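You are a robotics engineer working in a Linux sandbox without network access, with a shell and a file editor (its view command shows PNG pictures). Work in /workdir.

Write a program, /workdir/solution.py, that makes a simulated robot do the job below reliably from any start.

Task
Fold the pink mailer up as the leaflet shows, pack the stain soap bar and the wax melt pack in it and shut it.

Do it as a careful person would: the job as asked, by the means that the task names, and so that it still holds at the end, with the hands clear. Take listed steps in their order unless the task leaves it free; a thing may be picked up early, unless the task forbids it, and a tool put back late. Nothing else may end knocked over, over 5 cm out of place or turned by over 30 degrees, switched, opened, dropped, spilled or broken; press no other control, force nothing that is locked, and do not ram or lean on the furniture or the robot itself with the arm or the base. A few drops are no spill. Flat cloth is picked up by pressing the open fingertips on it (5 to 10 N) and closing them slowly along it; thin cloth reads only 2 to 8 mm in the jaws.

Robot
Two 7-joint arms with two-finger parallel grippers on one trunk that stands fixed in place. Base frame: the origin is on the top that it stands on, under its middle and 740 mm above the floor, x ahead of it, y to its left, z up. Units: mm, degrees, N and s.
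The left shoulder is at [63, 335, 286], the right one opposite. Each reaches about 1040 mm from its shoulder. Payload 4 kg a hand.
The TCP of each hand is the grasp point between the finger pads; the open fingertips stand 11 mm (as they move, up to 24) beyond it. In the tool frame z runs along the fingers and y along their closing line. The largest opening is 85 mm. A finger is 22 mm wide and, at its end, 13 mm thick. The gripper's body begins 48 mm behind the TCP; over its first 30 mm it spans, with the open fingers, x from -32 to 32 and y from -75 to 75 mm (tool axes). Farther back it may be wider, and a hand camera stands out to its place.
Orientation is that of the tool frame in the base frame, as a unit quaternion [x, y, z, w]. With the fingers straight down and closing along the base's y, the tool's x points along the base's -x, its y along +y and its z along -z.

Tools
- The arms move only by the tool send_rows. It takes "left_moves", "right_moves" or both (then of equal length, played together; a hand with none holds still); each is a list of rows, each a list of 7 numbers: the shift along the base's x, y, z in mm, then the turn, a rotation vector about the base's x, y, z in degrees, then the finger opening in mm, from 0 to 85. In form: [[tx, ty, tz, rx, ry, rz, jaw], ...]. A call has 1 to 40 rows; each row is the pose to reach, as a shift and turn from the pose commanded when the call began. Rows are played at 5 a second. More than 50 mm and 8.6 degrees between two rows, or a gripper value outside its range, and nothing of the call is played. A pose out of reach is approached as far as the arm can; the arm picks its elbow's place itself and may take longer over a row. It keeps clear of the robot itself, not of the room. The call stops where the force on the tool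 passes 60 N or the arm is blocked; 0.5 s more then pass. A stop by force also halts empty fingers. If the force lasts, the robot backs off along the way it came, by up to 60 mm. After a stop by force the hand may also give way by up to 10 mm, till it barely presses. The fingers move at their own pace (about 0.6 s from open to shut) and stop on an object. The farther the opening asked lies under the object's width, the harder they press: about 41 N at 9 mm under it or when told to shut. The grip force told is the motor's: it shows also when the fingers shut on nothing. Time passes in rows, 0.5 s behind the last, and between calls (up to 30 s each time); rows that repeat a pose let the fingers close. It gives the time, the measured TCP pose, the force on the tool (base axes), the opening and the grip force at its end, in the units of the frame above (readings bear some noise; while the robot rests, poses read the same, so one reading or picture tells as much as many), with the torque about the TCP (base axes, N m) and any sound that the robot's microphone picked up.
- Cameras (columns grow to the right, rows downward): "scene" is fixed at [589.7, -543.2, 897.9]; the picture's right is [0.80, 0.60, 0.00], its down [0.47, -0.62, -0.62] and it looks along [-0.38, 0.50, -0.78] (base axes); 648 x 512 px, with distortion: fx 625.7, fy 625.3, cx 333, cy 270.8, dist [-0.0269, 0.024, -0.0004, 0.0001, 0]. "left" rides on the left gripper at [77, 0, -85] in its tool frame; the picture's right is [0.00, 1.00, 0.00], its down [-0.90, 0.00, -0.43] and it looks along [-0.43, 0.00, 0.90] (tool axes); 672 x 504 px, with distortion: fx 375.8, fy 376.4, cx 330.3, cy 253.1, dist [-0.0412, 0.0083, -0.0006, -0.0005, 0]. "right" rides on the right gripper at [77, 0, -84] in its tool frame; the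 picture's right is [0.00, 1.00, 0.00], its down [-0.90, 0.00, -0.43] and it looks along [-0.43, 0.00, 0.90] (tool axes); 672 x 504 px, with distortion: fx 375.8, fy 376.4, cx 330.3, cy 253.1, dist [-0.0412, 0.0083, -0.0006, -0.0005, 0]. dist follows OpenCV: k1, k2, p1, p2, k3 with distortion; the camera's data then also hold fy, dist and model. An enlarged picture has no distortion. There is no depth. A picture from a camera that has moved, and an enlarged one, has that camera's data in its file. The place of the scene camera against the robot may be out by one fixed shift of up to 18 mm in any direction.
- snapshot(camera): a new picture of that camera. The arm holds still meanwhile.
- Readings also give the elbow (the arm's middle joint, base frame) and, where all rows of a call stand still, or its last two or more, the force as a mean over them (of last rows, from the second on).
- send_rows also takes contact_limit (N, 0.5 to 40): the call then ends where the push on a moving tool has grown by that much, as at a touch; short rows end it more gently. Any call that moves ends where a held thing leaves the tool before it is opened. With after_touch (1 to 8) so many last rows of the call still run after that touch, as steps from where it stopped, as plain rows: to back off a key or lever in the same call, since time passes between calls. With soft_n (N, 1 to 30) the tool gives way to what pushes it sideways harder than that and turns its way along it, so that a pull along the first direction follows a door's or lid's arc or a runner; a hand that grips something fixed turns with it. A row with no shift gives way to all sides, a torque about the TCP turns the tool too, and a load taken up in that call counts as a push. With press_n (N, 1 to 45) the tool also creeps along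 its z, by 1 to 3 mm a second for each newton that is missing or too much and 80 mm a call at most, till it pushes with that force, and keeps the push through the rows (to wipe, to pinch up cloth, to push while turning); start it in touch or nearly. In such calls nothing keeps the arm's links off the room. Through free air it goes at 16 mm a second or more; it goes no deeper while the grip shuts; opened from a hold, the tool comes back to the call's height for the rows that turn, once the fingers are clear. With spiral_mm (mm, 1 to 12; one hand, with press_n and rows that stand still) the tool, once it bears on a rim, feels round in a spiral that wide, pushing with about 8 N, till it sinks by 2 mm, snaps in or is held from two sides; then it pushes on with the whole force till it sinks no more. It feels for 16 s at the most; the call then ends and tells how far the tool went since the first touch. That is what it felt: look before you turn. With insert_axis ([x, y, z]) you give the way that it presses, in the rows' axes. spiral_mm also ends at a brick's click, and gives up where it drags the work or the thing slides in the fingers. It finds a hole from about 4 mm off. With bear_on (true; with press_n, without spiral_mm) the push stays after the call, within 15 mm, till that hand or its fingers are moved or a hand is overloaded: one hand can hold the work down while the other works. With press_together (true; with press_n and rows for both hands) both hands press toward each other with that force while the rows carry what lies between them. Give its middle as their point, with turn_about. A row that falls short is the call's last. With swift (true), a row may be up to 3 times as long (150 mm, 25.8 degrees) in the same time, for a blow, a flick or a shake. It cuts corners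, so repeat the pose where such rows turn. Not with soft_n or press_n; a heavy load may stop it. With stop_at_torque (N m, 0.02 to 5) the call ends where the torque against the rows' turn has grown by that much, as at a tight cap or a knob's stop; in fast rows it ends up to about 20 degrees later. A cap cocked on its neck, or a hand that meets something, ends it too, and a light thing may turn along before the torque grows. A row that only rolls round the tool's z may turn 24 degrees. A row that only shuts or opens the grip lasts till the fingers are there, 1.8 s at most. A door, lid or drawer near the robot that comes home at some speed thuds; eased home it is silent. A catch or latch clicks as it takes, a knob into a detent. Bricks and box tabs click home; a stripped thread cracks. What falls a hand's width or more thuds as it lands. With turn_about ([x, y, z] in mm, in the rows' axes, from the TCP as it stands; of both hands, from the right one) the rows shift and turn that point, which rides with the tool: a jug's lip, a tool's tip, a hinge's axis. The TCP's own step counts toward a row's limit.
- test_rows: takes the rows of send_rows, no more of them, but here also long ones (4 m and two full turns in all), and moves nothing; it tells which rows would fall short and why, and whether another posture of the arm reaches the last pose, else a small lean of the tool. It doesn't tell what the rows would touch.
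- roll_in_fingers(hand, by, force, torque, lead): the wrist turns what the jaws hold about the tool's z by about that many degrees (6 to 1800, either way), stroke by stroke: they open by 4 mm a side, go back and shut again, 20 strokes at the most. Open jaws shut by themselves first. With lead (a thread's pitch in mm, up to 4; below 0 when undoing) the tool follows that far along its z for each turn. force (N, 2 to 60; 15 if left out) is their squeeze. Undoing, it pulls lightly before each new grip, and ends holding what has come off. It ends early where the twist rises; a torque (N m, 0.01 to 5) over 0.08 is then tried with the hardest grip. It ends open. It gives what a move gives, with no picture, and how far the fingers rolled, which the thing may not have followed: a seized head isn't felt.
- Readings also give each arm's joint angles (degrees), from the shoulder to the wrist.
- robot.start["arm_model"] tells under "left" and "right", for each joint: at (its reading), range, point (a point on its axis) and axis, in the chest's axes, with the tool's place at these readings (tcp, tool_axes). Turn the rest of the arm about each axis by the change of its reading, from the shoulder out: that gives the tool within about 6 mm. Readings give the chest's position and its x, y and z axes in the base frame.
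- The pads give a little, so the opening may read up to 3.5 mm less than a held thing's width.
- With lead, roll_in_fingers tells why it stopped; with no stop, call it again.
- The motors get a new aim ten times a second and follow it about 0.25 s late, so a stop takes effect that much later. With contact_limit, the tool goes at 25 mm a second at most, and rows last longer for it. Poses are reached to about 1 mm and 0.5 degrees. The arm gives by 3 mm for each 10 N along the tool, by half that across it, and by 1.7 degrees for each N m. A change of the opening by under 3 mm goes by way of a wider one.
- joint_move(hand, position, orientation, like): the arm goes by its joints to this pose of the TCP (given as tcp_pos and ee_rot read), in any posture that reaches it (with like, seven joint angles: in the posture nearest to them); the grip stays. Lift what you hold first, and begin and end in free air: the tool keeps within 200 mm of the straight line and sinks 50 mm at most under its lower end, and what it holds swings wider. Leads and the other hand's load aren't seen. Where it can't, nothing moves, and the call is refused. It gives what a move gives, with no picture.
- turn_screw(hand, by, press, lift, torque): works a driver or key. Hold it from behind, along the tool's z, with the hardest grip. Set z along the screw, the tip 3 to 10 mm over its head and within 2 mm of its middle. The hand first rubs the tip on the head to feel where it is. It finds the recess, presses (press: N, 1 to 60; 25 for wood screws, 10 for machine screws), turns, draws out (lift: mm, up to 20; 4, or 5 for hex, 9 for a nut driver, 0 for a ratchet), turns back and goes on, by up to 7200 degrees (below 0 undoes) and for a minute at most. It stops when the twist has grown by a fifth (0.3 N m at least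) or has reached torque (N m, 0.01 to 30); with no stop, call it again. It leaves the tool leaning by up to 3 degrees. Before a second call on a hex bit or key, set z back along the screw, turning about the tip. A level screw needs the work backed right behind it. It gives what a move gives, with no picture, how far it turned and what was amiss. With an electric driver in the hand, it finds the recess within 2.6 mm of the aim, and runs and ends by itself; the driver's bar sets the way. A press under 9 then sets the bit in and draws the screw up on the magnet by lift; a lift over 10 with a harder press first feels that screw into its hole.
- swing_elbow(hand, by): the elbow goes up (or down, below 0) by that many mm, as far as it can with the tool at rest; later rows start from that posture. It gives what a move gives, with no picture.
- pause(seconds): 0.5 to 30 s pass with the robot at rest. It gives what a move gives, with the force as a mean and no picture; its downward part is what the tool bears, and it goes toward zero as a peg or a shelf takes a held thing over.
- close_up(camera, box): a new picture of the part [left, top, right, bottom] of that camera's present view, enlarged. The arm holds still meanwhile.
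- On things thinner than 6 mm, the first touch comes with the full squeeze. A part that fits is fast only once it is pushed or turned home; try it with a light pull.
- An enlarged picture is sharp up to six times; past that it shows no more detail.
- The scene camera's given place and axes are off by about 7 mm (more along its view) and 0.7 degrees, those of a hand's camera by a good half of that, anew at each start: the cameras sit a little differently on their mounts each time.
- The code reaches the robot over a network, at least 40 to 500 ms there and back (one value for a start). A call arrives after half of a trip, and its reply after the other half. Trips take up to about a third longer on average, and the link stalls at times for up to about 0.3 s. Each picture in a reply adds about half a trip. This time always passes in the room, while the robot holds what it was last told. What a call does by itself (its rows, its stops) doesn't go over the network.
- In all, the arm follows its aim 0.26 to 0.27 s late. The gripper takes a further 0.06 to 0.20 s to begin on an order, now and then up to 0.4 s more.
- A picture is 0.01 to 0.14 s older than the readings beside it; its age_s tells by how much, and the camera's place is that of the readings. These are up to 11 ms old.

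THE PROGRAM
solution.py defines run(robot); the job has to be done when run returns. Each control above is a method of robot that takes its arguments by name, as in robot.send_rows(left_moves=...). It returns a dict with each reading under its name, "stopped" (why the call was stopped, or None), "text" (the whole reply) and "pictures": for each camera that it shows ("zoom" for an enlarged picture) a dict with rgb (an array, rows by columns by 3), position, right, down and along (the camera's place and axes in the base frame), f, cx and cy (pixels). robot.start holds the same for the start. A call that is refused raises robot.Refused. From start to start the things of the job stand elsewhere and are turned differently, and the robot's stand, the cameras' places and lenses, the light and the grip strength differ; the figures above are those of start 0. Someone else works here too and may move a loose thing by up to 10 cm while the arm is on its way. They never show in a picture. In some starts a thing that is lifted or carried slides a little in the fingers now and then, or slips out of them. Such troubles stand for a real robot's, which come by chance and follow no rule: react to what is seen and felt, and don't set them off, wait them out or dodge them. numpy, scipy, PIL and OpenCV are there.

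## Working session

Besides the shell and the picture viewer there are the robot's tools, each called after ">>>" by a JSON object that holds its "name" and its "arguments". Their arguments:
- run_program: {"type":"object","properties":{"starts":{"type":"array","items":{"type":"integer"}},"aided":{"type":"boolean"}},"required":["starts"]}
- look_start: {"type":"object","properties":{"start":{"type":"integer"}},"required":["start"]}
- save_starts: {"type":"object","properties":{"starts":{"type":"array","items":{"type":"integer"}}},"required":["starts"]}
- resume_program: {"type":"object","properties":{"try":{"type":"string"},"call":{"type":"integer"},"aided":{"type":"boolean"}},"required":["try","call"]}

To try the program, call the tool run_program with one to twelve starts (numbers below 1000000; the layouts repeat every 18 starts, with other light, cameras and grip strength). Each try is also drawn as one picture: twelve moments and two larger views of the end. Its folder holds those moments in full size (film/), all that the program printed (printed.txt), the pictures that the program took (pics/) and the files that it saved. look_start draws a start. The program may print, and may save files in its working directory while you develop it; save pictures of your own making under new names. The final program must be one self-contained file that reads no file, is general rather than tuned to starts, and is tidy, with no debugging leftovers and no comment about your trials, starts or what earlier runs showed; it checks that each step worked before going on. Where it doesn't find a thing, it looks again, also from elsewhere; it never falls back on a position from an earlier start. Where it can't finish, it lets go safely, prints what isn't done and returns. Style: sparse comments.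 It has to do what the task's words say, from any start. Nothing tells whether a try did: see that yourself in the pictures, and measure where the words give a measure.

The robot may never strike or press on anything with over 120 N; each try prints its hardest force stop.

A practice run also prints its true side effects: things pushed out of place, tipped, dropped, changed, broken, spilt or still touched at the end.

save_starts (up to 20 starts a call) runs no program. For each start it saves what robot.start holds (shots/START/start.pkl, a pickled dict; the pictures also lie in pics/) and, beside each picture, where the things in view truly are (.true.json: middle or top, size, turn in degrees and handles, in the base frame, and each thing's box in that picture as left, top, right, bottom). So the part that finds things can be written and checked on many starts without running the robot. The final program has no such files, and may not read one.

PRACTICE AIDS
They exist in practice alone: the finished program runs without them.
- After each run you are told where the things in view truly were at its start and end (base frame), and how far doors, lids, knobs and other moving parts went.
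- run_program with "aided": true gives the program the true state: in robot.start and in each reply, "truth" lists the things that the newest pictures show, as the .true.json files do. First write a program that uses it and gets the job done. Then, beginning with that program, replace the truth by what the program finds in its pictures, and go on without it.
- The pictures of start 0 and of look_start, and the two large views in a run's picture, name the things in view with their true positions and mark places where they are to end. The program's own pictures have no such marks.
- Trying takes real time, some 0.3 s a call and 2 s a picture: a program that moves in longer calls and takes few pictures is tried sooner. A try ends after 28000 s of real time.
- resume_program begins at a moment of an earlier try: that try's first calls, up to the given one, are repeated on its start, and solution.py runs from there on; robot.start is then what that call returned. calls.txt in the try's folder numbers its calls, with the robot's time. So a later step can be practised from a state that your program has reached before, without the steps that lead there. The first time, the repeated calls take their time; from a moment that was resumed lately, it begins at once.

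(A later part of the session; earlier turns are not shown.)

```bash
        wanted = self.carrier or (self.leader("back", goal), 180)
        for hand, heading in [wanted, *[option for option in product(self.hands, (180, 0)) if option != wanted]]:
            grip = front_pinch(heading)(0, 6, 0)
            path, cost = self.planner.slide({hand.name: grip}, start, goal, self.card({**shape, "front": 90}), [(0, 65)], avoid)
            plans.append((cost + 200 * bool(plans), hand, heading, path))
            if plans[0][0] < 300:
                break
        return min(plans, key=lambda plan: plan[0])[1:]

    def plan(self):
        """Chooses the stations, and notes what the card and the hands will sweep on the way."""
        places, near = grid(range(230, 480, 35), range(-400, 401, 40), range(20, 170, 18)), IN_FRONT
        for name in ("fold", "tilt", "shut"):
            cost = self.station_cost(name)
            self.stations[name] = search(lambda x: cost(x) + 0.7 * apart(x, near), np.r_[places, [near]], (20, 25, 8), 16)[0]
            near = self.stations["fold"]
        start, bodies = self.plan_front()[0], [self.mailer.balls()]
        for name, shape in (("tilt", {}), ("fold", {"back": 55}), ("shut", TRAY)):
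            steps, shapes, _ = STATIONS[name]
            hand, heading, path = self.plan_carry(start, name, shape, NOTHING)
            frames, start, card = Frame(*columns(path)), self.stations[name], self.card(shape)
            bodies += [(frames.world(card[0]), card[1]), hand_balls(frames.place(front_pinch(heading)(14, 6, 70), hand.side))]
            poses = stacked([pose for step in steps for role in STEP_POSES[step] for pose in role])
            bodies += [hand_balls(Frame(*start).place(poses, side)) for side in (1, -1)]
        self.swept = joined(*map(thinned, bodies))

    def drag(self, goal):
        """Draws the flat mailer toward this place under two fingertips, which slip on it by about a third."""
        here = self.mailer.state[:3]
        way = np.r_[goal[:2] - here[:2], wrap(goal[2] - here[2])]
        path = here + way * np.linspace(0, min(1.4, 150 / apart(goal, here)), 8)[:, None]
        options = grid((-170, -60, 0, 60, 170), (0, 90, 180, 240), range(0, 360, 45))
        options = options[(np.abs(options[:, 0]) < 100) | (options[:, 1] == 0)]
        u, v, heading = options.T
        frames = Frame(*columns(path))
        costs = [(squeeze(self.planner.spare(hand, frames.place(tip(u, v, 3, heading)))) + squeeze(self.planner.room.support(frames.world(vec(u, v, 0))))).max(0)
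                 for hand in HANDS]
        span = options[:, None, :2] - options[:, :2]
        crossed = apply(self.mailer.frame.axes[:2, :2], span)[..., 1] < 0
        best = np.unravel_index((costs[0][:, None] + costs[1] + squeeze(norm(span), 250) / 12 + 1e4 * crossed).argmin(), crossed.shape)
        grips = {hand: tip(*options[k, :2], 3, options[k, 2]) for hand, k in zip(HANDS, best)}
        for hand, grip in grips.items():
            self.planner.make_way(OTHER[hand], arm_balls(hand, self.mailer.frame.place(grip)))
            self.planner.travel(hand, raised(self.mailer.frame.place(grip), 10), 100)
        for places, by, step in ((path[:1], -7, 6), (path, -7, 8), (path[-1:], 100, 25)):
            paths = {hand: [reachable(hand, Frame(*place).place(raised(grip, by))) for place in places] for hand, grip in grips.items()}
            require(not self.arms.go(paths, step, rest=1), "the mailer could not be drawn clear")
        self.mailer.state[:3] = path[5]
        self.look()

    def take(self, hand, heading):
        """Pinches the front wall with this hand."""
        if self.carrier != (hand, heading):
            self.release()
            self.planner.make_way(hand.other.name, arm_balls(hand.name, hand.world(front_pinch(heading)(14, 12, 70))))
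            pinch_wall(hand, front_pinch(heading), 100)
            self.carrier = hand, heading
            self.look({"front": 90})

    def release(self):
        if self.carrier:
            hand, self.carrier = self.carrier[0], None
            hand.grip(85)
            hand.move(raised(hand.aim, 90))
            self.look({"front": 86 if self.mailer["left outer"] > 80 else 55})

    def bring(self, station):
        """Carries the mailer to this station by its front wall, unless it lies well enough where it is."""
        cost = self.station_cost(station)([self.mailer.state[:3], self.stations[station]])
        if cost[0] < cost[1] + 150 and gap(self.mailer.balls(), self.loose_goods()) > 10:
            return
        shape = {panel: self.mailer[panel] for panel in list(self.mailer.index)[1:]}
        hand, heading, path = self.plan_carry(self.mailer.state[:3], station, shape, self.loose_goods())
        self.take(hand, heading)
        path += (self.mailer.state[:3] - path[0]) * np.linspace(1, 0, len(path))[:, None]
        poses, card = Frame(*path.T).place(hand.aim, hand.side), self.card(shape)
        self.planner.make_way(hand.other.name, joined(thinned(arm_balls(hand.name, poses)), thinned((Frame(*columns(path)).world(card[0]), card[1]))))
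        trouble = self.arms.go({hand.name: unstacked(reachable(hand.name, poses))}, step=40)
        self.mailer.state[:3] = min(path, key=lambda place: norm(Frame(*place).place(front_pinch(heading)(0, 6, 0), hand.side)[0] - self.arms.pose(hand.name)[0]))
        require(not trouble and hand.pinches(), "the mailer was lost on its way")
        self.look()

    # ------------------------------------------------------------ moving the goods

    def grasp_costs(self, places, grips, avoid):
        poses = opened(Frame(*columns(places)).place(grips), 78)
        return np.array([squeeze(self.planner.spare(hand, poses, avoid)) + squeeze(self.planner.spare(hand, raised(poses, 55), avoid))
                         + norm(poses[0] - SHOULDER[hand]) / 5 for hand in HANDS])

    def plan_grasp(self, good, box=None):
        """The cost, the hand, its grip in the good's frame and its lean; with the box's state, for a grip that can be lowered into it."""
        way, lean, aside = grid((0, 180), *((range(-30, 36, 5), (-8, 0, 8)) if box is None else (range(10, 26, 5), [0]))).T
        grips = tip(0, 0, 9 + np.abs(aside) / 3, way, (lean * cos(way), aside), 50)
        avoid = joined(self.planner.standing(good, self.mailer), self.mailer.balls(box))
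        costs = self.grasp_costs(good.state[:3], grips, tuple(part[avoid[0][:, 2] > 8] for part in avoid)) + (lean - 18) ** 2 / 10 + aside ** 2
        h, k = np.unravel_index(costs.argmin(), costs.shape)
        return costs[h, k], self.hands[h], (grips[0][k], grips[1][k], 0), lean[k]

    def pick(self, good, packing):
        for _ in range(3):
            _, hand, grip, lean = self.plan_grasp(good, self.mailer.state if packing else None)
            planned, above = good.state.copy(), opened(raised(good.frame.place(grip), 55), 78)
            self.planner.make_way(hand.other.name, arm_balls(hand.name, above))
            self.planner.travel(hand.name, above, 90)
            if not self.find(good, [self.picture(hand.name), self.picture("scene")], nearby=True):
                good.state = planned
                self.seek(good)
            elif apart(good.state, planned) < 40:
                break
        else:
            raise Failed(f"the {good.name} did not stay in its place")
        pose = hand.mailer.frame.seen_from(opened(good.frame.place(grip), 78), hand.side)
        hand.move(raised(pose, 40), pose, step=15)
        hand.grip(0)
        hand.move(raised(hand.aim, 35), carrying=True)
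        require(hand.carries(), f"the {good.name} was not caught")
        return hand, grip, lean

    def park(self, good):
        """Sets a good down out of the way, where it can be picked up for packing."""
        def cost(places):
            down = self.grasp_costs(places, stacked([grip]), standing)[HANDS.index(hand.name), :, 0]
            up = self.grasp_costs(places, later, joined(others, tray)).min((0, 2))
            near = gap((vec(*places.T[:2], 10)[:, None], np.array([50.0])), joined(self.swept, others))
            return down + up + 2 * squeeze(near, 45) + self.planner.crowding(places, shape, [(45, 45), (-45, -45), (45, -45), (-45, 45)]) + norm(places[:, :2] - good.state[:2]) / 4

        hand, grip, _ = self.pick(good, False)
        standing, others = self.planner.standing(good), self.planner.standing(good, self.mailer)
        tray, shape = self.mailer.balls(self.finished_tray()), good.balls(np.r_[0, 0, 0, good.state[3:]])
        later = tip(0, 0, 9, np.array([0, 180]), (np.array([18, -18]), 0), 50)
        place = search(cost, grid(range(0, 600, 50), range(-700, 701, 50), range(0, 360, 60)), (30, 30, 25))[0]
        pose = Frame(*place).place(grip)
        self.planner.travel(hand.name, raised(pose, 30), 50, load=good)
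        good.state[:3] = place
        self.set_down(hand, hand.mailer.frame.seen_from(raised(pose, -1), hand.side), 75, 55)
        require(self.find(good, [self.picture(hand.name), self.picture("scene")], nearby=True), f"the {good.name} was lost")

    def set_down(self, hand, pose, jaw, then_up):
        require(hand.carries(), "a good slid out of the fingers")
        hand.move(raised(pose, 26), carrying=True)
        self.arms.go({hand.name: [hand.world(pose)]}, step=5, rest=1, carrying=True, contact_limit=12)
        hand.grip(jaw)
        hand.move(raised(hand.aim, then_up))

    def finished_tray(self):
        return self.mailer.per_panel(TRAY, np.r_[self.stations["shut"], 0 * self.mailer.state[3:]])

    def clear(self, good):
        if gap(good.balls(), self.swept) < 20 or self.plan_grasp(good, self.finished_tray())[0] > 500:
            self.park(good)

    def inside(self, good):
        u, v, _ = self.mailer.frame.local(good.frame.origin)
        return abs(u) < 80 and abs(v) < 50

    def pack(self, good):
        if self.inside(good):
            return
        if self.plan_grasp(good, self.mailer.state)[0] > 700:
            self.park(good)
        hand, _, lean = self.pick(good, True)
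        side = -np.sign(self.mailer.frame.local(self.packed[0].frame.origin)[0]) * hand.side if self.packed else 1
        self.planner.make_way(hand.other.name, arm_balls(hand.name, hand.world(in_slot(side, 105, lean))))
        hand.travel(in_slot(side, 105, lean), 100, load=good)
        good.state[:3] = *hand.world(in_slot(side, 14, 0))[0][:2], self.mailer.state[2] + 90
        self.look()
        hand.move(in_slot(side, 105, lean), carrying=True)
        self.set_down(hand, in_slot(side, 14, lean), 57, 100)
        require(self.find(good, self.look(), nearby=True) and self.inside(good), f"the {good.name} is not in the mailer")

    # ------------------------------------------------------------ the leaflet's steps

    def raise_front(self):
        for _ in range(8):
            place, hand, at, hold = self.plan_front()
            if apart(place, self.mailer.state[:3]) > 1:
                self.drag(place)
                continue
            self.planner.make_way(hand.name, arm_balls(hand.other.name, hand.other.world(raised(hold, 60))))
            hand.other.travel(raised(hold, 60), 120)
            hand.travel(at(90, 80), 120)
            self.look()
            if apart(place, self.mailer.state[:3]) < 25:
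                break
        else:
            raise Failed("the mailer could not be put where its front wall is in reach")
        hand.other.bear(hold, 35, 0, (0, -8))
        if self.mailer["front"] < 12:
            lift_edge(hand, at, 62, 0, (16, 19))
        push_over(hand, at, 62, 16)
        hand.other.lift(90)

    def raise_back(self):
        self.bring("tilt")
        hand = self.leader("back")
        self.take(hand, 180)
        tilt_floor(hand)

    def hold_strip(self, hand):
        """This hand holds its side's strip down; the other lets go and looks on."""
        hand.bear(STRIP_HOLD, 38, 120)
        self.release()
        if hand.other.hold:
            hand.other.lift()
        hand.other.travel(LOOKOUT, 100)
        self.look()

    def square_walls(self):
        self.bring("fold")
        if self.carrier:
            self.hold_strip(self.carrier[0].other)
        hand = self.leader("walls")
        if not hand.other.hold:
            self.hold_strip(hand.other)
        if self.mailer["back"] < 66:
            overbend_back(hand)
        overbend_front(hand)
        hand.travel(LOOKOUT, 100)

    def turn_ears(self, hand):
        if not hand.other.hold:
            self.hold_strip(hand.other)
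        fold_ears(hand)
        hand.travel(LOOKOUT, 100)

    def first_side(self, hand):
        if hand not in self.creased:
            hand.other.bear(FLOOR_HOLD, 35, pull=(-6, 0))
            if hand.hold:
                hand.lift()
            hand.travel(LOOKOUT, 100)
            self.look()
            crease_side(hand)
            self.creased.add(hand)
            hand.other.lift(90)
            self.look({f"{hand.name} outer": 45, f"{hand.name} top": 45, f"{hand.name} inner": 8})
            clamp_walls(hand.other)
            self.look({"front": 88, "back": 88})
            free_side(hand)
        else:
            hand.travel(tip(215, 0, 135, -90, (20, -5), 55), 135)
            clamp_walls(hand.other)
        self.lock_side(hand)
        hand.other.lift(50)
        hand.other.travel(LOOKOUT, 100)

    def second_side(self, hand):
        if hand not in self.creased:
            hand.other.bear(WALL_HOLD, 32, 85)
            flatten_ears(hand)
            hand.other.bear(INNER_HOLD, 35, 85, (-6, 0))
            hand.travel(LOOKOUT, 100)
            self.look({f"{hand.name} {wall} ear": 90 for wall in ("front", "back")})
            crease_side(hand)
            self.creased.add(hand)
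            free_side(hand)
        else:
            hand.travel(tip(215, 0, 135, -90, (20, -5), 55), 135)
        hand.other.bear(WALL_HOLD, 25, 85)
        self.look({f"{hand.name} outer": 10, f"{hand.name} top": 30, f"{hand.name} inner": 20})
        self.lock_side(hand)
        for each in self.hands:
            each.lift(60)
        for each in self.hands:
            each.travel(LOOKOUT, 100)

    def lock_side(self, hand):
        require(roll_side(hand) or roll_side(hand), "the tabs of a side did not click home")
        self.mailer.state = self.mailer.per_panel({f"{hand.name} {panel}": TRAY[panel.split()[-1]] for panel in (
            "outer", "top", "inner", "front ear", "back ear")}, self.mailer.state)
        hand.bear(WALL_HOLD, 32, 85)

    def place_tray(self):
        self.bring("shut")
        self.release()

    def hold_corner(self, hand):
        if not hand.hold:
            if hand.other.hold:
                hand.other.lift(50)
            hand.bear(CORNER_HOLD, 25)
            hand.other.travel(tip(200, -40, 180, -90, (6, -10)), 100)
            self.look()

    def bend_wing(self, hand):
        self.hold_corner(hand.other)
        fold_wing(hand)
        hand.move(tip(190, -40, 200, -90, (6, -10)))

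    def bend_flap(self, hand):
        self.hold_corner(hand.other)
        fold_flap(hand)
        hand.other.lift(50)
        hand.other.move(tip(190, -50, 120, -90, (8, -20)))

    def shut(self):
        tuck_wings(self.hands)
        self.look({"lid": 52, "wing": 88})
        tuck_flap(self.leader("tuck"))
        for hand in self.hands:
            hand.travel(tip(200, -20, 160, -90, (10, -10)), 160)
        self.arms.call("pause", seconds=3)

    # ------------------------------------------------------------ the whole

    def let_go(self):
        """Opens the fingers where they hold something and draws both hands up."""
        self.carrier = None
        for hand in HANDS:
            p, R, jaw = self.arms.pose(hand)
            if jaw > 40 and self.arms.state[hand + "_grasp_force"] > 5 and self.planner.room.support(p) > 30:
                self.arms.go({hand: [(p * [1, 1, 0] + 20 * UP, R, 0)]}, step=5, carrying=True, contact_limit=8)
                p, R, jaw = self.arms.pose(hand)
            jaw = min(jaw + 20, 85) if jaw > 1.5 else 0
            self.arms.go({hand: [(p, R, jaw)]}, rest=1)
            back = p - 40 * R[:, 2], R, jaw
            self.arms.go({hand: [reachable(hand, pose) for pose in (back, raised(back, max(120 - back[0][2], 0)))]}, step=15)
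        for hand in self.hands:
            hand.hold, hand.strain = None, np.zeros(3)

    def fold(self, step, folds, slack, *args):
        """Repeats a step till its panels stand within slack of these angles."""
        for _ in range(3):
            try:
                step(*args)
                self.look(folds)
                if all(self.mailer[panel] > angle - slack for panel, angle in folds.items()):
                    return
                trouble = Failed("the card sprang back")
            except Failed as failure:
                trouble = failure
                self.let_go()
                self.look({panel: (self.mailer[panel] + angle) / 2 for panel, angle in folds.items()})
        raise trouble

    def handle(self, step, good):
        for tries_left in (3, 2, 1, 0):
            try:
                return step(good)
            except Failed:
                if not tries_left:
                    raise
                self.let_go()
                self.look()
                self.seek(good)

    def steps(self):
        """Does the job, and names each part before it begins."""
        yield "finding the things"
        self.survey()
        self.plan()
        yield "making room for the mailer"
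        for good in self.goods:
            self.handle(self.clear, good)
        yield "raising the front and the back wall"
        self.fold(self.raise_front, {"front": 52}, 16)
        self.fold(self.raise_back, {"back": 55}, 17)
        self.fold(self.square_walls, {"front": 75, "back": 75}, 11)
        yield "turning the ears in"
        first = self.leader("walls")
        for hand in (first, first.other):
            self.fold(self.turn_ears, {f"{hand.name} {wall} ear": 68 for wall in ("front", "back")}, 22, hand)
        yield "rolling the side walls"
        for step, hand in ((self.first_side, first), (self.second_side, first.other)):
            self.fold(step, {f"{hand.name} outer": 90, "front": 86, "back": 86}, 12, hand)
        yield "packing the goods"
        self.fold(self.place_tray, {}, 0)
        for good in self.goods:
            self.handle(self.pack, good)
            self.packed.append(good)
            self.planner.things.remove(good)
        yield "folding the wings and the tuck flap"
        self.fold(self.place_tray, {}, 0)
        last = self.leader("flap")
        for hand in (last.other, last):
            self.fold(self.bend_wing, {f"{hand.name} wing": 51}, 20, hand)
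        self.fold(self.bend_flap, {"flap": 47, "lid": 7}, 20, last)
        yield "shutting the lid"
        self.fold(self.shut, {"lid": 90, "flap": 88, "back": 90}, 8)


def run(robot):
    job, part = Job(robot), None
    try:
        for part in job.steps():
            print(part)
        print("The mailer is packed and shut.")
    except (Failed, robot.Refused) as trouble:
        job.let_go()
        print(f"Not done from {part} on: {trouble}.")
EOF
python3 - <<'EOF'
s=open('/workdir/src/d_fold.py').read()
s=s.replace('''    def bear(self''','''    def carries(self):
        return 43 < self.pose[2] < 57

    def bear(self''')
open('/workdir/src/d_fold.py','w').write(s)
s=open('/workdir/src/w_dbg.py').read()
s=s[:s.index('    def snap(s')].replace('''def project(pic, P):''','''def _project(pic, P):''')
s=s[:s.index('def _project')]+s[s.index('SHORT ='):]
s+='''

import time, traceback, os
Arms, _Job = Dbg, Job
ABBR = lambda k: "".join(w[0] for w in k.split()).replace("f", "T") if k == "flap" else {"front": "F", "back": "B", "lid": "L"}.get(k) or {"l": "r", "r": "l"}[k[0]] + "".join(w[0] for w in k.split()[1:])


def _overlay(E, things, P):
    im = P.rgb.copy()
    for thing in things:
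        px = P.project(thing.outline(thing.state, P.position), E.mount(P))[0]
        for q in np.clip(px, -999, 9999): cv2.circle(im, tuple(np.int32(q)), 0, (255, 255, 255))
        e = E.edges(thing, P, 3)
        if e:
            for k, n, o in zip(e[0], e[1], e[3]): cv2.circle(im, tuple(np.int32(px[k] * 8)), 12, (0, 255, 0) if np.isfinite(o) else (0, 0, 255), -1, shift=3)
    return cv2.resize(im, (560, 420), interpolation=cv2.INTER_AREA)


class Job(_Job):
    def __init__(s, robot):
        super().__init__(robot); s.say = s.arms.say; s.shots = []; refine = s.eyes.refine; route = s.planner.route
        def logged(thing, pictures, doubt, calibrate=False):
            q, left = refine(thing, pictures, doubt, calibrate); g = s.arms; e = ""
            if g.truth and g.thing(thing.name):
                t = g.thing(thing.name); F = g.frame() if thing is s.mailer else Frame(*t["centre"][:2], t["yaw"])
                e = f"err{F.local(thing.frame.origin)[:2].round(1).tolist()} {wrap(2 * (thing.state[2] - F.yaw)) / 2:.1f} tilt{t.get('tilt')}"
            tr = g.angles() if g.truth else {}
            folds = " ".join(f"{ABBR(k)}={thing[k]:.0f}" + (f"/{tr[ABBR(k)]:.0f}" if ABBR(k) in tr else "") for k in list(thing.index)[1:] if doubt[thing.index[k]] > 5) if thing is s.mailer else ""
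            s.say(f"  == #{g.calls} {thing.colour} {thing.state[:3].round().astype(int).tolist()} q{q:.2f} s{left[:2].max():.1f} {e} {folds}".replace(", ", ","))
            cv2.imwrite(f"fit_{g.calls:03d}_{thing.colour}.jpg", np.hstack([_overlay(s.eyes, [thing], P) for P in pictures[-3:]])[..., ::-1])
            if q < 0.75 and not calibrate: pickle.dump((thing.state, doubt, s.eyes.mounts, [{k: v for k, v in vars(P).items() if k != "fields"} for P in pictures[-3:]]), open(f"bad_{g.calls:03d}.pkl", "wb"))
            return q, left
        def routed(hand, goal, height, avoid, load=None):
            t = time.process_time(); path, spare = route(hand, goal, height, avoid, load); t = time.process_time() - t
            if t > 0.12 or spare < 0: s.say(f"   route {hand[0]} spare {spare:.0f} rows {len(path)} top {max(p[0][2] for p in path):.0f} cpu {t:.1f}")
            return path, spare
        s.eyes.refine, s.planner.route = logged, routed
    def keep(s):
        d = {k: getattr(s, k) for k in ("stations", "swept")}
        d.update(states=[t.state for t in (s.mailer, *s.goods)], mounts=s.eyes.mounts, carrier=s.carrier and (s.carrier[0].name, s.carrier[1]), creased=[h.name for h in s.creased], packed=len(s.packed),
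                 holds=[(next((k for k, v in globals().items() if v is h.hold and k.endswith("_HOLD")), None), h.strain) for h in s.hands], aim=s.arms.aim)
        pickle.dump(d, open(f"state_{s.arms.calls:03d}.pkl", "wb"))
    def plan(s):
        r = s.planner.room; pickle.dump((r.edge, np.float16(r.field), [t.state for t in (s.mailer, *s.goods)], s.arms.aim), open("room.pkl", "wb"))
        t = time.process_time(); super().plan()
        s.say("PLAN cpu", round(t), round(time.process_time() - t), {k: (v.round().tolist(), round(float(s.station_cost(k)([v])[0]))) for k, v in s.stations.items()})
    def let_go(s):
        s.say("LETGO", traceback.format_exc().strip().split("\\n")[-1]); super().let_go()
    def fold(s, step, folds, slack, *args):
        def logged(*a):
            s.say("######", step.__name__, [h.name for h in a], s.arms.calls); s.keep(); step(*a)
        super().fold(logged, folds, slack, *args)
    def handle(s, step, good):
        def logged(g):
            s.say("######", step.__name__, g.name, s.arms.calls); s.keep(); step(g)
        super().handle(logged, good)


def run(robot):
    job, part = Job(robot), None
    try:
        for part in job.steps():
            if part == STOP: return
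        print("DONE", job.arms.calls, round(job.arms.state["clock"]), "cpu", round(time.process_time())); job.say("DONE")
    except (Failed, robot.Refused) as trouble:
        job.say("FAILED", traceback.format_exc()[-900:]); job.let_go(); print(f"Not done from {part} on: {trouble}.")
    except Exception:
        job.say("CRASH", traceback.format_exc()); print("CRASH", traceback.format_exc()[-300:])


STOP = None
'''
open('/workdir/src/w_dbg.py','w').write(s)
EOF
mv src/x_aided.py src/y_exp.py src_ctx9/ ; ./b.sh a b c d e w && wc solution.py
cat > dev/fake.py <<'EOF'
"""Dry run: a robot that follows its rows exactly, with the looks stubbed. usage: fake.py LAYOUT [room.pkl]"""
import sys, os, pickle, json, glob, copy
n = int(sys.argv[1]); os.makedirs(f'/tmp/fake/{n}', exist_ok=True); os.chdir(f'/tmp/fake/{n}')
__name__ = '__main__'
exec(open('/workdir/solution.py').read())
class Fake:
    class Refused(Exception): pass
    def __init__(s, n):
        s.start = pickle.load(open(f'/workdir/shots/{n}/start.pkl', 'rb')); s.T = {}
        for f in glob.glob(f'/workdir/shots/{n}/pics/*.true.json'):
            d = json.load(open(f)); s.T.update({t['name']: t for t in (d if isinstance(d, list) else d.get('things', d))})
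        s.s = dict(s.start); s.n = 0
    def reply(s):
        s.s['stopped'] = None; s.s['text'] = 'heard: click'; return copy.copy(s.s)
    def send_rows(s, **kw):
        s.n += 1; P = {}
        for h in HANDS:
            rows = kw.get(h + '_moves'); p, R, j = J.arms.aim[h]
            if not rows: P[h] = [(p, R, j)] * 40; continue
            assert len(rows) <= 40
            a = np.array([[0] * 7] + rows); assert (np.linalg.norm(np.diff(a[:, :3], axis=0), axis=1) <= 50).all(); assert 0 <= a[:, 6].min() and a[:, 6].max() <= 85
            P[h] = [(p + r[:3], turn(r[3:6]) @ R, r[6]) for r in a[1:]]
            p, R, j = P[h][-1]
            s.s[h + '_tcp_pos'], s.s[h + '_ee_rot'], s.s[h + '_grip_width'] = p, Rotation.from_matrix(R).as_quat(), max(j, 3)
            s.s[h + '_joint angles'] = posture(h, P[h][-1]); s.s[h + '_elbow'] = upright_elbow(h, P[h][-1])
            Q = stacked(P[h]); d = norm(wrist(h, Q)); q7 = posture(h, Q)[:, 6]; c, r = arm_balls(h, Q); cl = J.planner.room.clearance((c[:, :-3], r[:-3])).min()
            if d.min() < 241 or d.max() > 716 or np.abs(q7).max() > 172 or cl < 0: print(f'  {s.n} {h[0]} d {d.min():.0f}..{d.max():.0f} q7 {np.abs(q7).max():.0f} room {cl:.0f}', who())
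        m = min(gap(arm_balls('left', a), arm_balls('right', b)) for a, b in zip(P['left'], P['right']))
        if m < -3: print(' ', s.n, 'gap', round(m), who())
        s.s['clock'] += 0.5 + 0.2 * max(len(kw.get(h + '_moves') or []) for h in HANDS)
        return s.reply()
    def swing_elbow(s, **k): return s.reply()
    def pause(s, seconds): return s.reply()
def who(): return [f.name for f in traceback.extract_stack() if f.name not in ('go', 'call', 'send_rows', 'who', 'move', 'logged', 'fold', 'steps', 'run', '<module>', 'handle')][-3:]
class Ten(np.ndarray):
    def __matmul__(s, o): return 10.0
Hand.force = property(lambda s: np.array([0, 0, 10.]).view(Ten)); Hand.carries = lambda s: True
def survey(s):
    global J; J = s
    if len(sys.argv) > 2:
        room = Room.__new__(Room); room.edge, f, states, aim = pickle.load(open(sys.argv[2], 'rb')); room.field = np.float32(f)
        for t, st in zip(s.planner.things, states): t.state = st
        for h in HANDS: s.arms.aim[h] = aim[h]; R.s.update({h + '_tcp_pos': aim[h][0], h + '_ee_rot': Rotation.from_matrix(aim[h][1]).as_quat(), h + '_joint angles': posture(h, aim[h]), h + '_elbow': upright_elbow(h, aim[h])}); s.arms.state = R.reply()
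    else:
        for t in s.planner.things: t.state[:3] = *R.T[t.name]['centre'][:2], R.T[t.name]['yaw']
        k = {1: 1, 17: 1, 7: 7, 6: 6, 11: 14, 14: 14}.get(n)
        if k: room = pickle.load(open(f'/tmp/room{k}.pkl', 'rb'))[0]
        else:
            tb = grid(range(-100, 336 if n in (8, 12) else 376, 6), range(-700, 700, 6), [0]); fl = grid(range(200, 1500, 12), range(-1500, 1500, 12), [-740])
            room = Room([(tb, UP), (fl, np.array([400, 0, 740.]))], joined(*map(s.arms.body, HANDS)), joined(*[t.balls() for t in s.planner.things]))
        s.planner.room = room
def look(s, folds=()): s.mailer.state = s.mailer.per_panel(dict(folds), s.mailer.state)
Job.survey, Job.look, Job.picture, Job.find = survey, look, lambda s, c: None, lambda *a, **k: True
_say = Dbg.say
def say(s, *a):
    _say(s, *a)
    if a[0] in ('PLAN cpu', 'LETGO', 'FAILED', 'CRASH'): print(*a)
Dbg.say = say
_park = Job.park
def park(s, g): a = g.state[:3].round(); _park(s, g); print('  park', g.colour, a, g.state[:3].round())
Job.park = park
_pc = Job.plan_carry
_slide = Planner.slide
def slide(s, *a): p, c = _slide(s, *a); SL.append(round(c)); return p, c
def pc(s, *a):
    global SL; SL = []; r = _pc(s, *a)
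    if min(SL) > 250: print('  carry', a[1], r[0].name, r[1], SL)
    return r
Planner.slide, Job.plan_carry = slide, pc
R = Fake(n); print('==== layout', n); run(R)
EOF
python3 dev/fake.py 9
```

```text
 1838 10935 92910 solution.py
==== layout 9
PLAN cpu 2 5 {'fold': ([300.0, 0.0, 90.0], 0), 'tilt': ([359.0, -28.0, 96.0], 0), 'shut': ([284.0, 12.0, 91.0], 21)}
  1 l d 383..526 q7 176 room 15 ['park', 'pick', 'travel']
  park purple [  69. -220.  -32.] [   9. -204.  256.]
  31 l d 273..506 q7 180 room 55 ['bear', 'travel', 'travel']
  35 l d 271..279 q7 176 room 55 ['raise_back', 'tilt_floor', 'lift']
  37 gap -65 ['raise_back', 'tilt_floor']
  38 gap -65 ['bring', 'make_way', 'travel']
DONE 254 504 cpu 21
```

```bash
cd /workdir && cat b.sh && wc -l src/*.py && cat src/a_core.py
```

```text
#!/bin/bash
cd /workdir; for f in "$@"; do cat src/${f}_*.py; echo; echo; done > solution.py; python3 -m py_compile solution.py
  328 src/a_core.py
  262 src/b_see.py
  193 src/c_plan.py
  366 src/d_fold.py
  556 src/e_job.py
  121 src/w_dbg.py
 1826 total
"""Folds the pink mailer, packs the soap bar and the wax melts in it and shuts it."""
import re
from functools import cache
from itertools import product

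import cv2
import numpy as np
from scipy import ndimage
from scipy.spatial import cKDTree
from scipy.spatial.transform import Rotation

HANDS = ("left", "right")
SIGN, OTHER = {"left": 1, "right": -1}, {"left": "right", "right": "left"}
SHOULDER = {h: np.array([62.0, 332.0 * SIGN[h], 286.0]) for h in HANDS}
UPPER_ARM, FOREARM, HAND = 420.8, 314.4, 309.5
NEAREST, FARTHEST = 245, 710
UP = np.array([0.0, 0.0, 1.0])


class Failed(Exception):
    pass


def require(condition, otherwise):
    if not condition:
        raise Failed(otherwise)


# ---------------------------------------------------------------- geometry
# A pose is (position, rotation, opening). Most functions also take arrays of them.

def wrap(a):
    return (a + 180.0) % 360.0 - 180.0


def cos(a):
    return np.cos(np.radians(a))


def sin(a):
    return np.sin(np.radians(a))


def acos(x):
    return np.degrees(np.arccos(np.clip(x, -1, 1)))


def norm(v):
    return np.linalg.norm(v, axis=-1)


def vec(*parts):
    return np.stack(np.broadcast_arrays(*parts), -1).astype(float)


def bearing(v):
    v = np.asarray(v)
    return np.degrees(np.arctan2(v[..., 1], v[..., 0]))


def apply(R, v):
    return np.einsum("...ij,...j->...i", R, v)


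def inverse(R):
    return np.swapaxes(R, -1, -2)


def turn(vector):
    v = np.radians(vector)
    K, half_turns = np.cross(np.eye(3), v[..., None, :]), norm(v)[..., None, None] / np.pi
    return np.eye(3) + np.sinc(half_turns) * K + np.sinc(half_turns / 2) ** 2 / 2 * K @ K


def turn_of(matrix):
    return Rotation.from_matrix(matrix).as_rotvec(degrees=True)


def rotz(a):
    return turn(vec(0, 0, a))


def tip_depth(jaw):
    """How far the fingertips stand beyond the TCP at this opening."""
    return 11 + 0.942 * (np.sqrt(57.15 ** 2 - (jaw / 2 - 5) ** 2) - 43.13)


def orient(heading, lean=(0, 0)):
    """A hand pointing down, its camera toward heading, its wrist leaning by lean (degrees along x and y)."""
    return turn(vec(-lean[1], lean[0], 0)) @ rotz(heading) @ np.diag([1.0, -1.0, -1.0])


def heading_and_lean(R):
    up = -R[:, 2]
    lean = up[:2] * acos(up[2]) / max(norm(up[:2]), 1e-9)
    return -bearing(orient(0, lean).T @ R[:, 0]), lean


def tip(x, y, z, heading=-90, lean=(0, 0), jaw=0, shift=(0, 0)):
    """The pose that puts the middle between the fingertips, or the spot shift away from it, at this point."""
    spot = apply(turn(vec(-lean[1], lean[0], 0)), vec(*shift, -tip_depth(jaw)))
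    p, R = np.broadcast_arrays((vec(x, y, z) - spot)[..., None], orient(heading, lean))
    return p[..., 0], R, jaw


def raised(pose, by):
    return pose[0] + vec(0, 0, by), pose[1], pose[2]


def opened(pose, jaw):
    return pose[0], pose[1], jaw


def swung(pose, point, vector):
    R = turn(vector)
    return point + apply(R, pose[0] - point), R @ pose[1], pose[2]


def stacked(poses):
    return tuple(np.array(part, float) for part in zip(*poses))


def unstacked(poses):
    return list(zip(poses[0], poses[1], np.broadcast_to(poses[2], len(poses[0]))))


def columns(points):
    """The coordinates of many points one by one, each with a further axis to spread along."""
    return np.moveaxis(np.asarray(points, float), -1, 0)[..., None]


def grid(*ranges):
    return np.array(list(product(*ranges)), float)


def search(cost, starts, spread, rounds=12, count=60):
    """A point where cost, which takes many points at once, is low, and its cost. It sets out from the best of the starts."""
    chance, starts = np.random.default_rng(0), np.atleast_2d(starts).astype(float)
    costs = np.concatenate([cost(starts[k:k + 200]) for k in range(0, len(starts), 200)])
    best, least, share = starts[costs.argmin()], costs.min(), max(0.3, 2 / max(np.count_nonzero(spread), 1))
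    for scale in np.geomspace(1, 0.08, rounds):
        steps = scale * np.asarray(spread) * chance.normal(size=(count, len(best))) * (chance.random((count, len(best))) < share)
        steps = np.cumsum(steps[np.argsort(cost(best + steps))[:4]], 0)
        costs = cost(best + steps)
        if costs.min() < least:
            best, least = best + steps[costs.argmin()], costs.min()
    return best, least


class Frame:
    """A place on the table. For the mailer u runs along its floor and v toward its lid."""

    def __init__(self, x, y, yaw):
        self.origin, self.yaw, self.axes = vec(x, y, 0), yaw, rotz(yaw)

    def world(self, points):
        return apply(self.axes, points) + self.origin

    def local(self, points):
        return apply(inverse(self.axes), points - self.origin)

    def place(self, pose, side=1):
        """A pose given in this frame, in the base frame; side -1 mirrors it from +u to -u."""
        return self.world(pose[0] * [side, 1, 1]), self.axes * [side, 1, 1] @ pose[1] * [1, side, 1], pose[2]

    def seen_from(self, pose, side=1):
        return self.local(pose[0]) * [side, 1, 1], inverse(self.axes * [side, 1, 1]) @ pose[1] * [1, side, 1], pose[2]


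# ---------------------------------------------------------------- the robot's body
# Bodies are covered with balls: (centres, radii).

def wrist(hand, pose):
    return pose[0] - HAND * pose[1][..., 2] - SHOULDER[hand]


def posture(hand, pose):
    """The joint angles of this pose with the elbow straight up."""
    def corner(a, b, c):
        return acos((a * a + b * b - c * c) / (2 * a * b))

    w, s = wrist(hand, pose), SIGN[hand]
    q2, q4 = acos(w[..., 2] / norm(w)) - corner(UPPER_ARM, norm(w), FOREARM), 180 - corner(UPPER_ARM, FOREARM, norm(w))
    M = inverse(rotz(bearing(w)) @ turn(vec(0, q2 + q4, 0))) @ pose[1]
    way = np.where(M[..., 0, 2] >= 0, 1, -1)
    q5, q6 = bearing(way[..., None] * M[..., 2]), way * acos(M[..., 2, 2])
    q7 = bearing(-apply(inverse(rotz(q5) @ turn(vec(0, q6, 0))), M[..., 0]))
    return vec(-s * bearing(w), q2, 0, q4, s * q5, q6, s * q7)


def rod(a, b, radius, count):
    a, b = np.asarray(a, float)[..., None, :], np.asarray(b, float)[..., None, :]
    return a + (b - a) * np.linspace(0, 1, count)[:, None], np.full(count, float(radius))


def joined(*bodies):
    return np.concatenate([body[0] for body in bodies], -2), np.concatenate([body[1] for body in bodies])


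def hand_balls(pose):
    p, R, jaw = pose
    depth = tip_depth(jaw)
    balls = [(0, s * y, z, r) for s in (1, -1)
             for y, z, r in ((jaw / 2 + 6, depth - 10, 13), (jaw / 2 + 12, depth - 38, 20), (jaw / 6 + 42, -60, 26))]
    balls += [(0, 0, -85, 48), (-45, 0, -96, 28), (77, 0, -87, 28), (63, 25, -137, 28), (63, -25, -137, 28)]
    balls += [(0, 0, z, 48) for z in (-140, -195, -250, -310)]
    centres = np.stack(np.broadcast_arrays(*[vec(*ball[:3]) for ball in balls]), -2)
    return p[..., None, :] + centres @ inverse(R), np.array([ball[3] for ball in balls], float)


def upright_elbow(hand, pose):
    q2, way = posture(hand, pose)[..., 1], bearing(wrist(hand, pose))
    return SHOULDER[hand] + UPPER_ARM * vec(sin(q2) * cos(way), sin(q2) * sin(way), cos(q2))


def arm_balls(hand, pose, elbow=None):
    """The hand and its arm, the shoulder last."""
    elbow = upright_elbow(hand, pose) if elbow is None else elbow
    return joined(hand_balls(pose), rod(SHOULDER[hand] + wrist(hand, pose), elbow, 48, 6), rod(elbow, SHOULDER[hand], 50, 8))


STAND = joined(rod((-8, -12, 70), (-180, 5, 800), 22, 26), rod((0, 0, 0), (0, 0, 30), 45, 2), rod((35, -15, 90), (-85, -15, 90), 32, 5),
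               *[rod(SHOULDER[h] * [1, 1, 0], SHOULDER[h], 50, 8) for h in HANDS])


def gap(a, b):
    """The least distance between each of the bodies a and the body b."""
    points, least = np.float32(a[0]).reshape(-1, 3), np.full(a[0].shape[:-1], 1e3)
    for radius in np.unique(b[1]):
        distance = cKDTree(b[0][b[1] == radius]).query(points, distance_upper_bound=radius + 120)[0]
        least = np.minimum(least, distance.reshape(least.shape) - radius)
    return (least - a[1]).min(-1)


def thinned(body, spacing=18):
    """One body made of all the balls of many, without those that nearly coincide."""
    centres, radii = body[0].reshape(-1, 3), np.broadcast_to(body[1], body[0].shape[:-1]).ravel()
    keep = np.unique(np.c_[centres / np.maximum(spacing, radii)[:, None], radii].round(), axis=0, return_index=True)[1]
    return centres[keep], radii[keep]


def reachable(hand, pose):
    """The pose, leaning by up to five degrees about its fingertips where the wrist would be too near or too far."""
    w, along = wrist(hand, pose), pose[1][..., 2]
    axis, missing = np.cross(w / norm(w)[..., None], along), np.clip(norm(w), NEAREST, FARTHEST) - norm(w)
    angle = np.clip(np.degrees(missing / (HAND + 20) / norm(axis)), -5, 5)
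    return swung(pose, pose[0] + along * tip_depth(np.asarray(pose[2]))[..., None], axis * (angle / norm(axis))[..., None])


def leeway(hand, pose):
    """Roughly how many mm this pose lies within what the arm can reach."""
    d, q = norm(wrist(hand, pose)), np.abs(posture(hand, pose))
    return np.minimum.reduce([13 + np.minimum(d - NEAREST, FARTHEST - d) / 2, 2 * (172 - q[..., 6]), 3 * (116 - q[..., 5])])


# ---------------------------------------------------------------- moving

class Arms:
    """Moves of the two hands through poses in the base frame."""

    def __init__(self, robot):
        self.robot, self.state = robot, robot.start
        self.aim = {h: opened(self.pose(h), float(round(self.pose(h)[2]))) for h in HANDS}
        self.heard = ""

    def call(self, name, **args):
        reply = getattr(self.robot, name)(**args)
        if "left_tcp_pos" in reply:
            self.state = reply
        self.heard += " ".join(re.findall(r"heard:.*", reply["text"]))
        return reply

    def pose(self, hand):
        R = Rotation.from_quat(self.state[hand + "_ee_rot"]).as_matrix()
        return np.array(self.state[hand + "_tcp_pos"], float), R, float(np.clip(self.state[hand + "_grip_width"], 0, 85))

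    def force(self, hand):
        return np.array(self.state.get(hand + "_mean force", self.state[hand + "_wrist_force"]), float)

    def rows(self, paths, step, rest=0):
        rows = {}
        for hand, poses in paths.items():
            rows[hand], (p0, R0, _) = [], self.aim[hand]
            for p1, R1, jaw in poses:
                twist = turn_of(R1 @ R0.T)
                n = int(np.ceil(max(norm(p1 - p0) / step, norm(twist) / 8.4, 1) - 1e-6))
                rows[hand] += [(p0 + (p1 - p0) * k / n, turn(twist * k / n) @ R0, jaw) for k in range(1, n + 1)]
                p0, R0 = p1, R1
        count = max(map(len, rows.values())) + rest
        return {h: r + r[-1:] * (count - len(r)) for h, r in rows.items()}

    def relative(self, hand, rows):
        p0, R0, _ = self.aim[hand]
        return [[*map(float, p - p0), *map(float, turn_of(R @ R0.T)), float(jaw)] for p, R, jaw in rows]

    def go(self, paths, step=25.0, rest=0, carrying=False, **options):
        """Plays the paths (hand: poses); gives why they were cut short, or None."""
        rows, restarts = self.rows(paths, step, rest), 0
        while any(rows.values()):
            reply = self.call("send_rows", **{h + "_moves": self.relative(h, r[:40]) for h, r in rows.items()}, **options)
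            short = [float(x) for pair in re.findall(r"short by ([\d.]+) mm and ([\d.]+) deg", reply["text"]) for x in pair]
            trouble = reply["stopped"] or ("out of reach" if max(short, default=0) > 5 else None)
            for h, r in rows.items():
                unsure = trouble or "press_n" in options or h + " hand out of reach" in reply["text"]
                self.aim[h] = opened(self.pose(h), r[:40][-1][2]) if unsure else r[:40][-1]
            if reply["stopped"]:
                self.aim = {h: opened(self.pose(h), self.aim[h][2]) for h in HANDS}
            row = re.search(r"stopped in row (\d+)", reply["text"])
            if not trouble:
                rows = self.rows({h: r[40:] for h, r in rows.items()}, step + 1)
            elif row and "left the tool" in reply["text"] and not carrying and restarts < 6:
                # Card that springs away from a finger is reported as a lost hold.
                rows, restarts = self.rows({h: r[int(row[1]) - 1:] for h, r in rows.items()}, step + 1), restarts + 1
            else:
                return trouble
        return None

    def body(self, hand):
        return arm_balls(hand, self.pose(hand), np.array(self.state[hand + "_elbow"], float))

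    def tidy(self, hand):
        """Brings an elbow that has swung aside back up."""
        if norm(upright_elbow(hand, self.pose(hand)) - self.state[hand + "_elbow"]) > 70:
            try:
                self.call("swing_elbow", hand=hand, by=300)
            except self.robot.Refused:
                return
            self.aim[hand] = opened(self.pose(hand), self.aim[hand][2])
```

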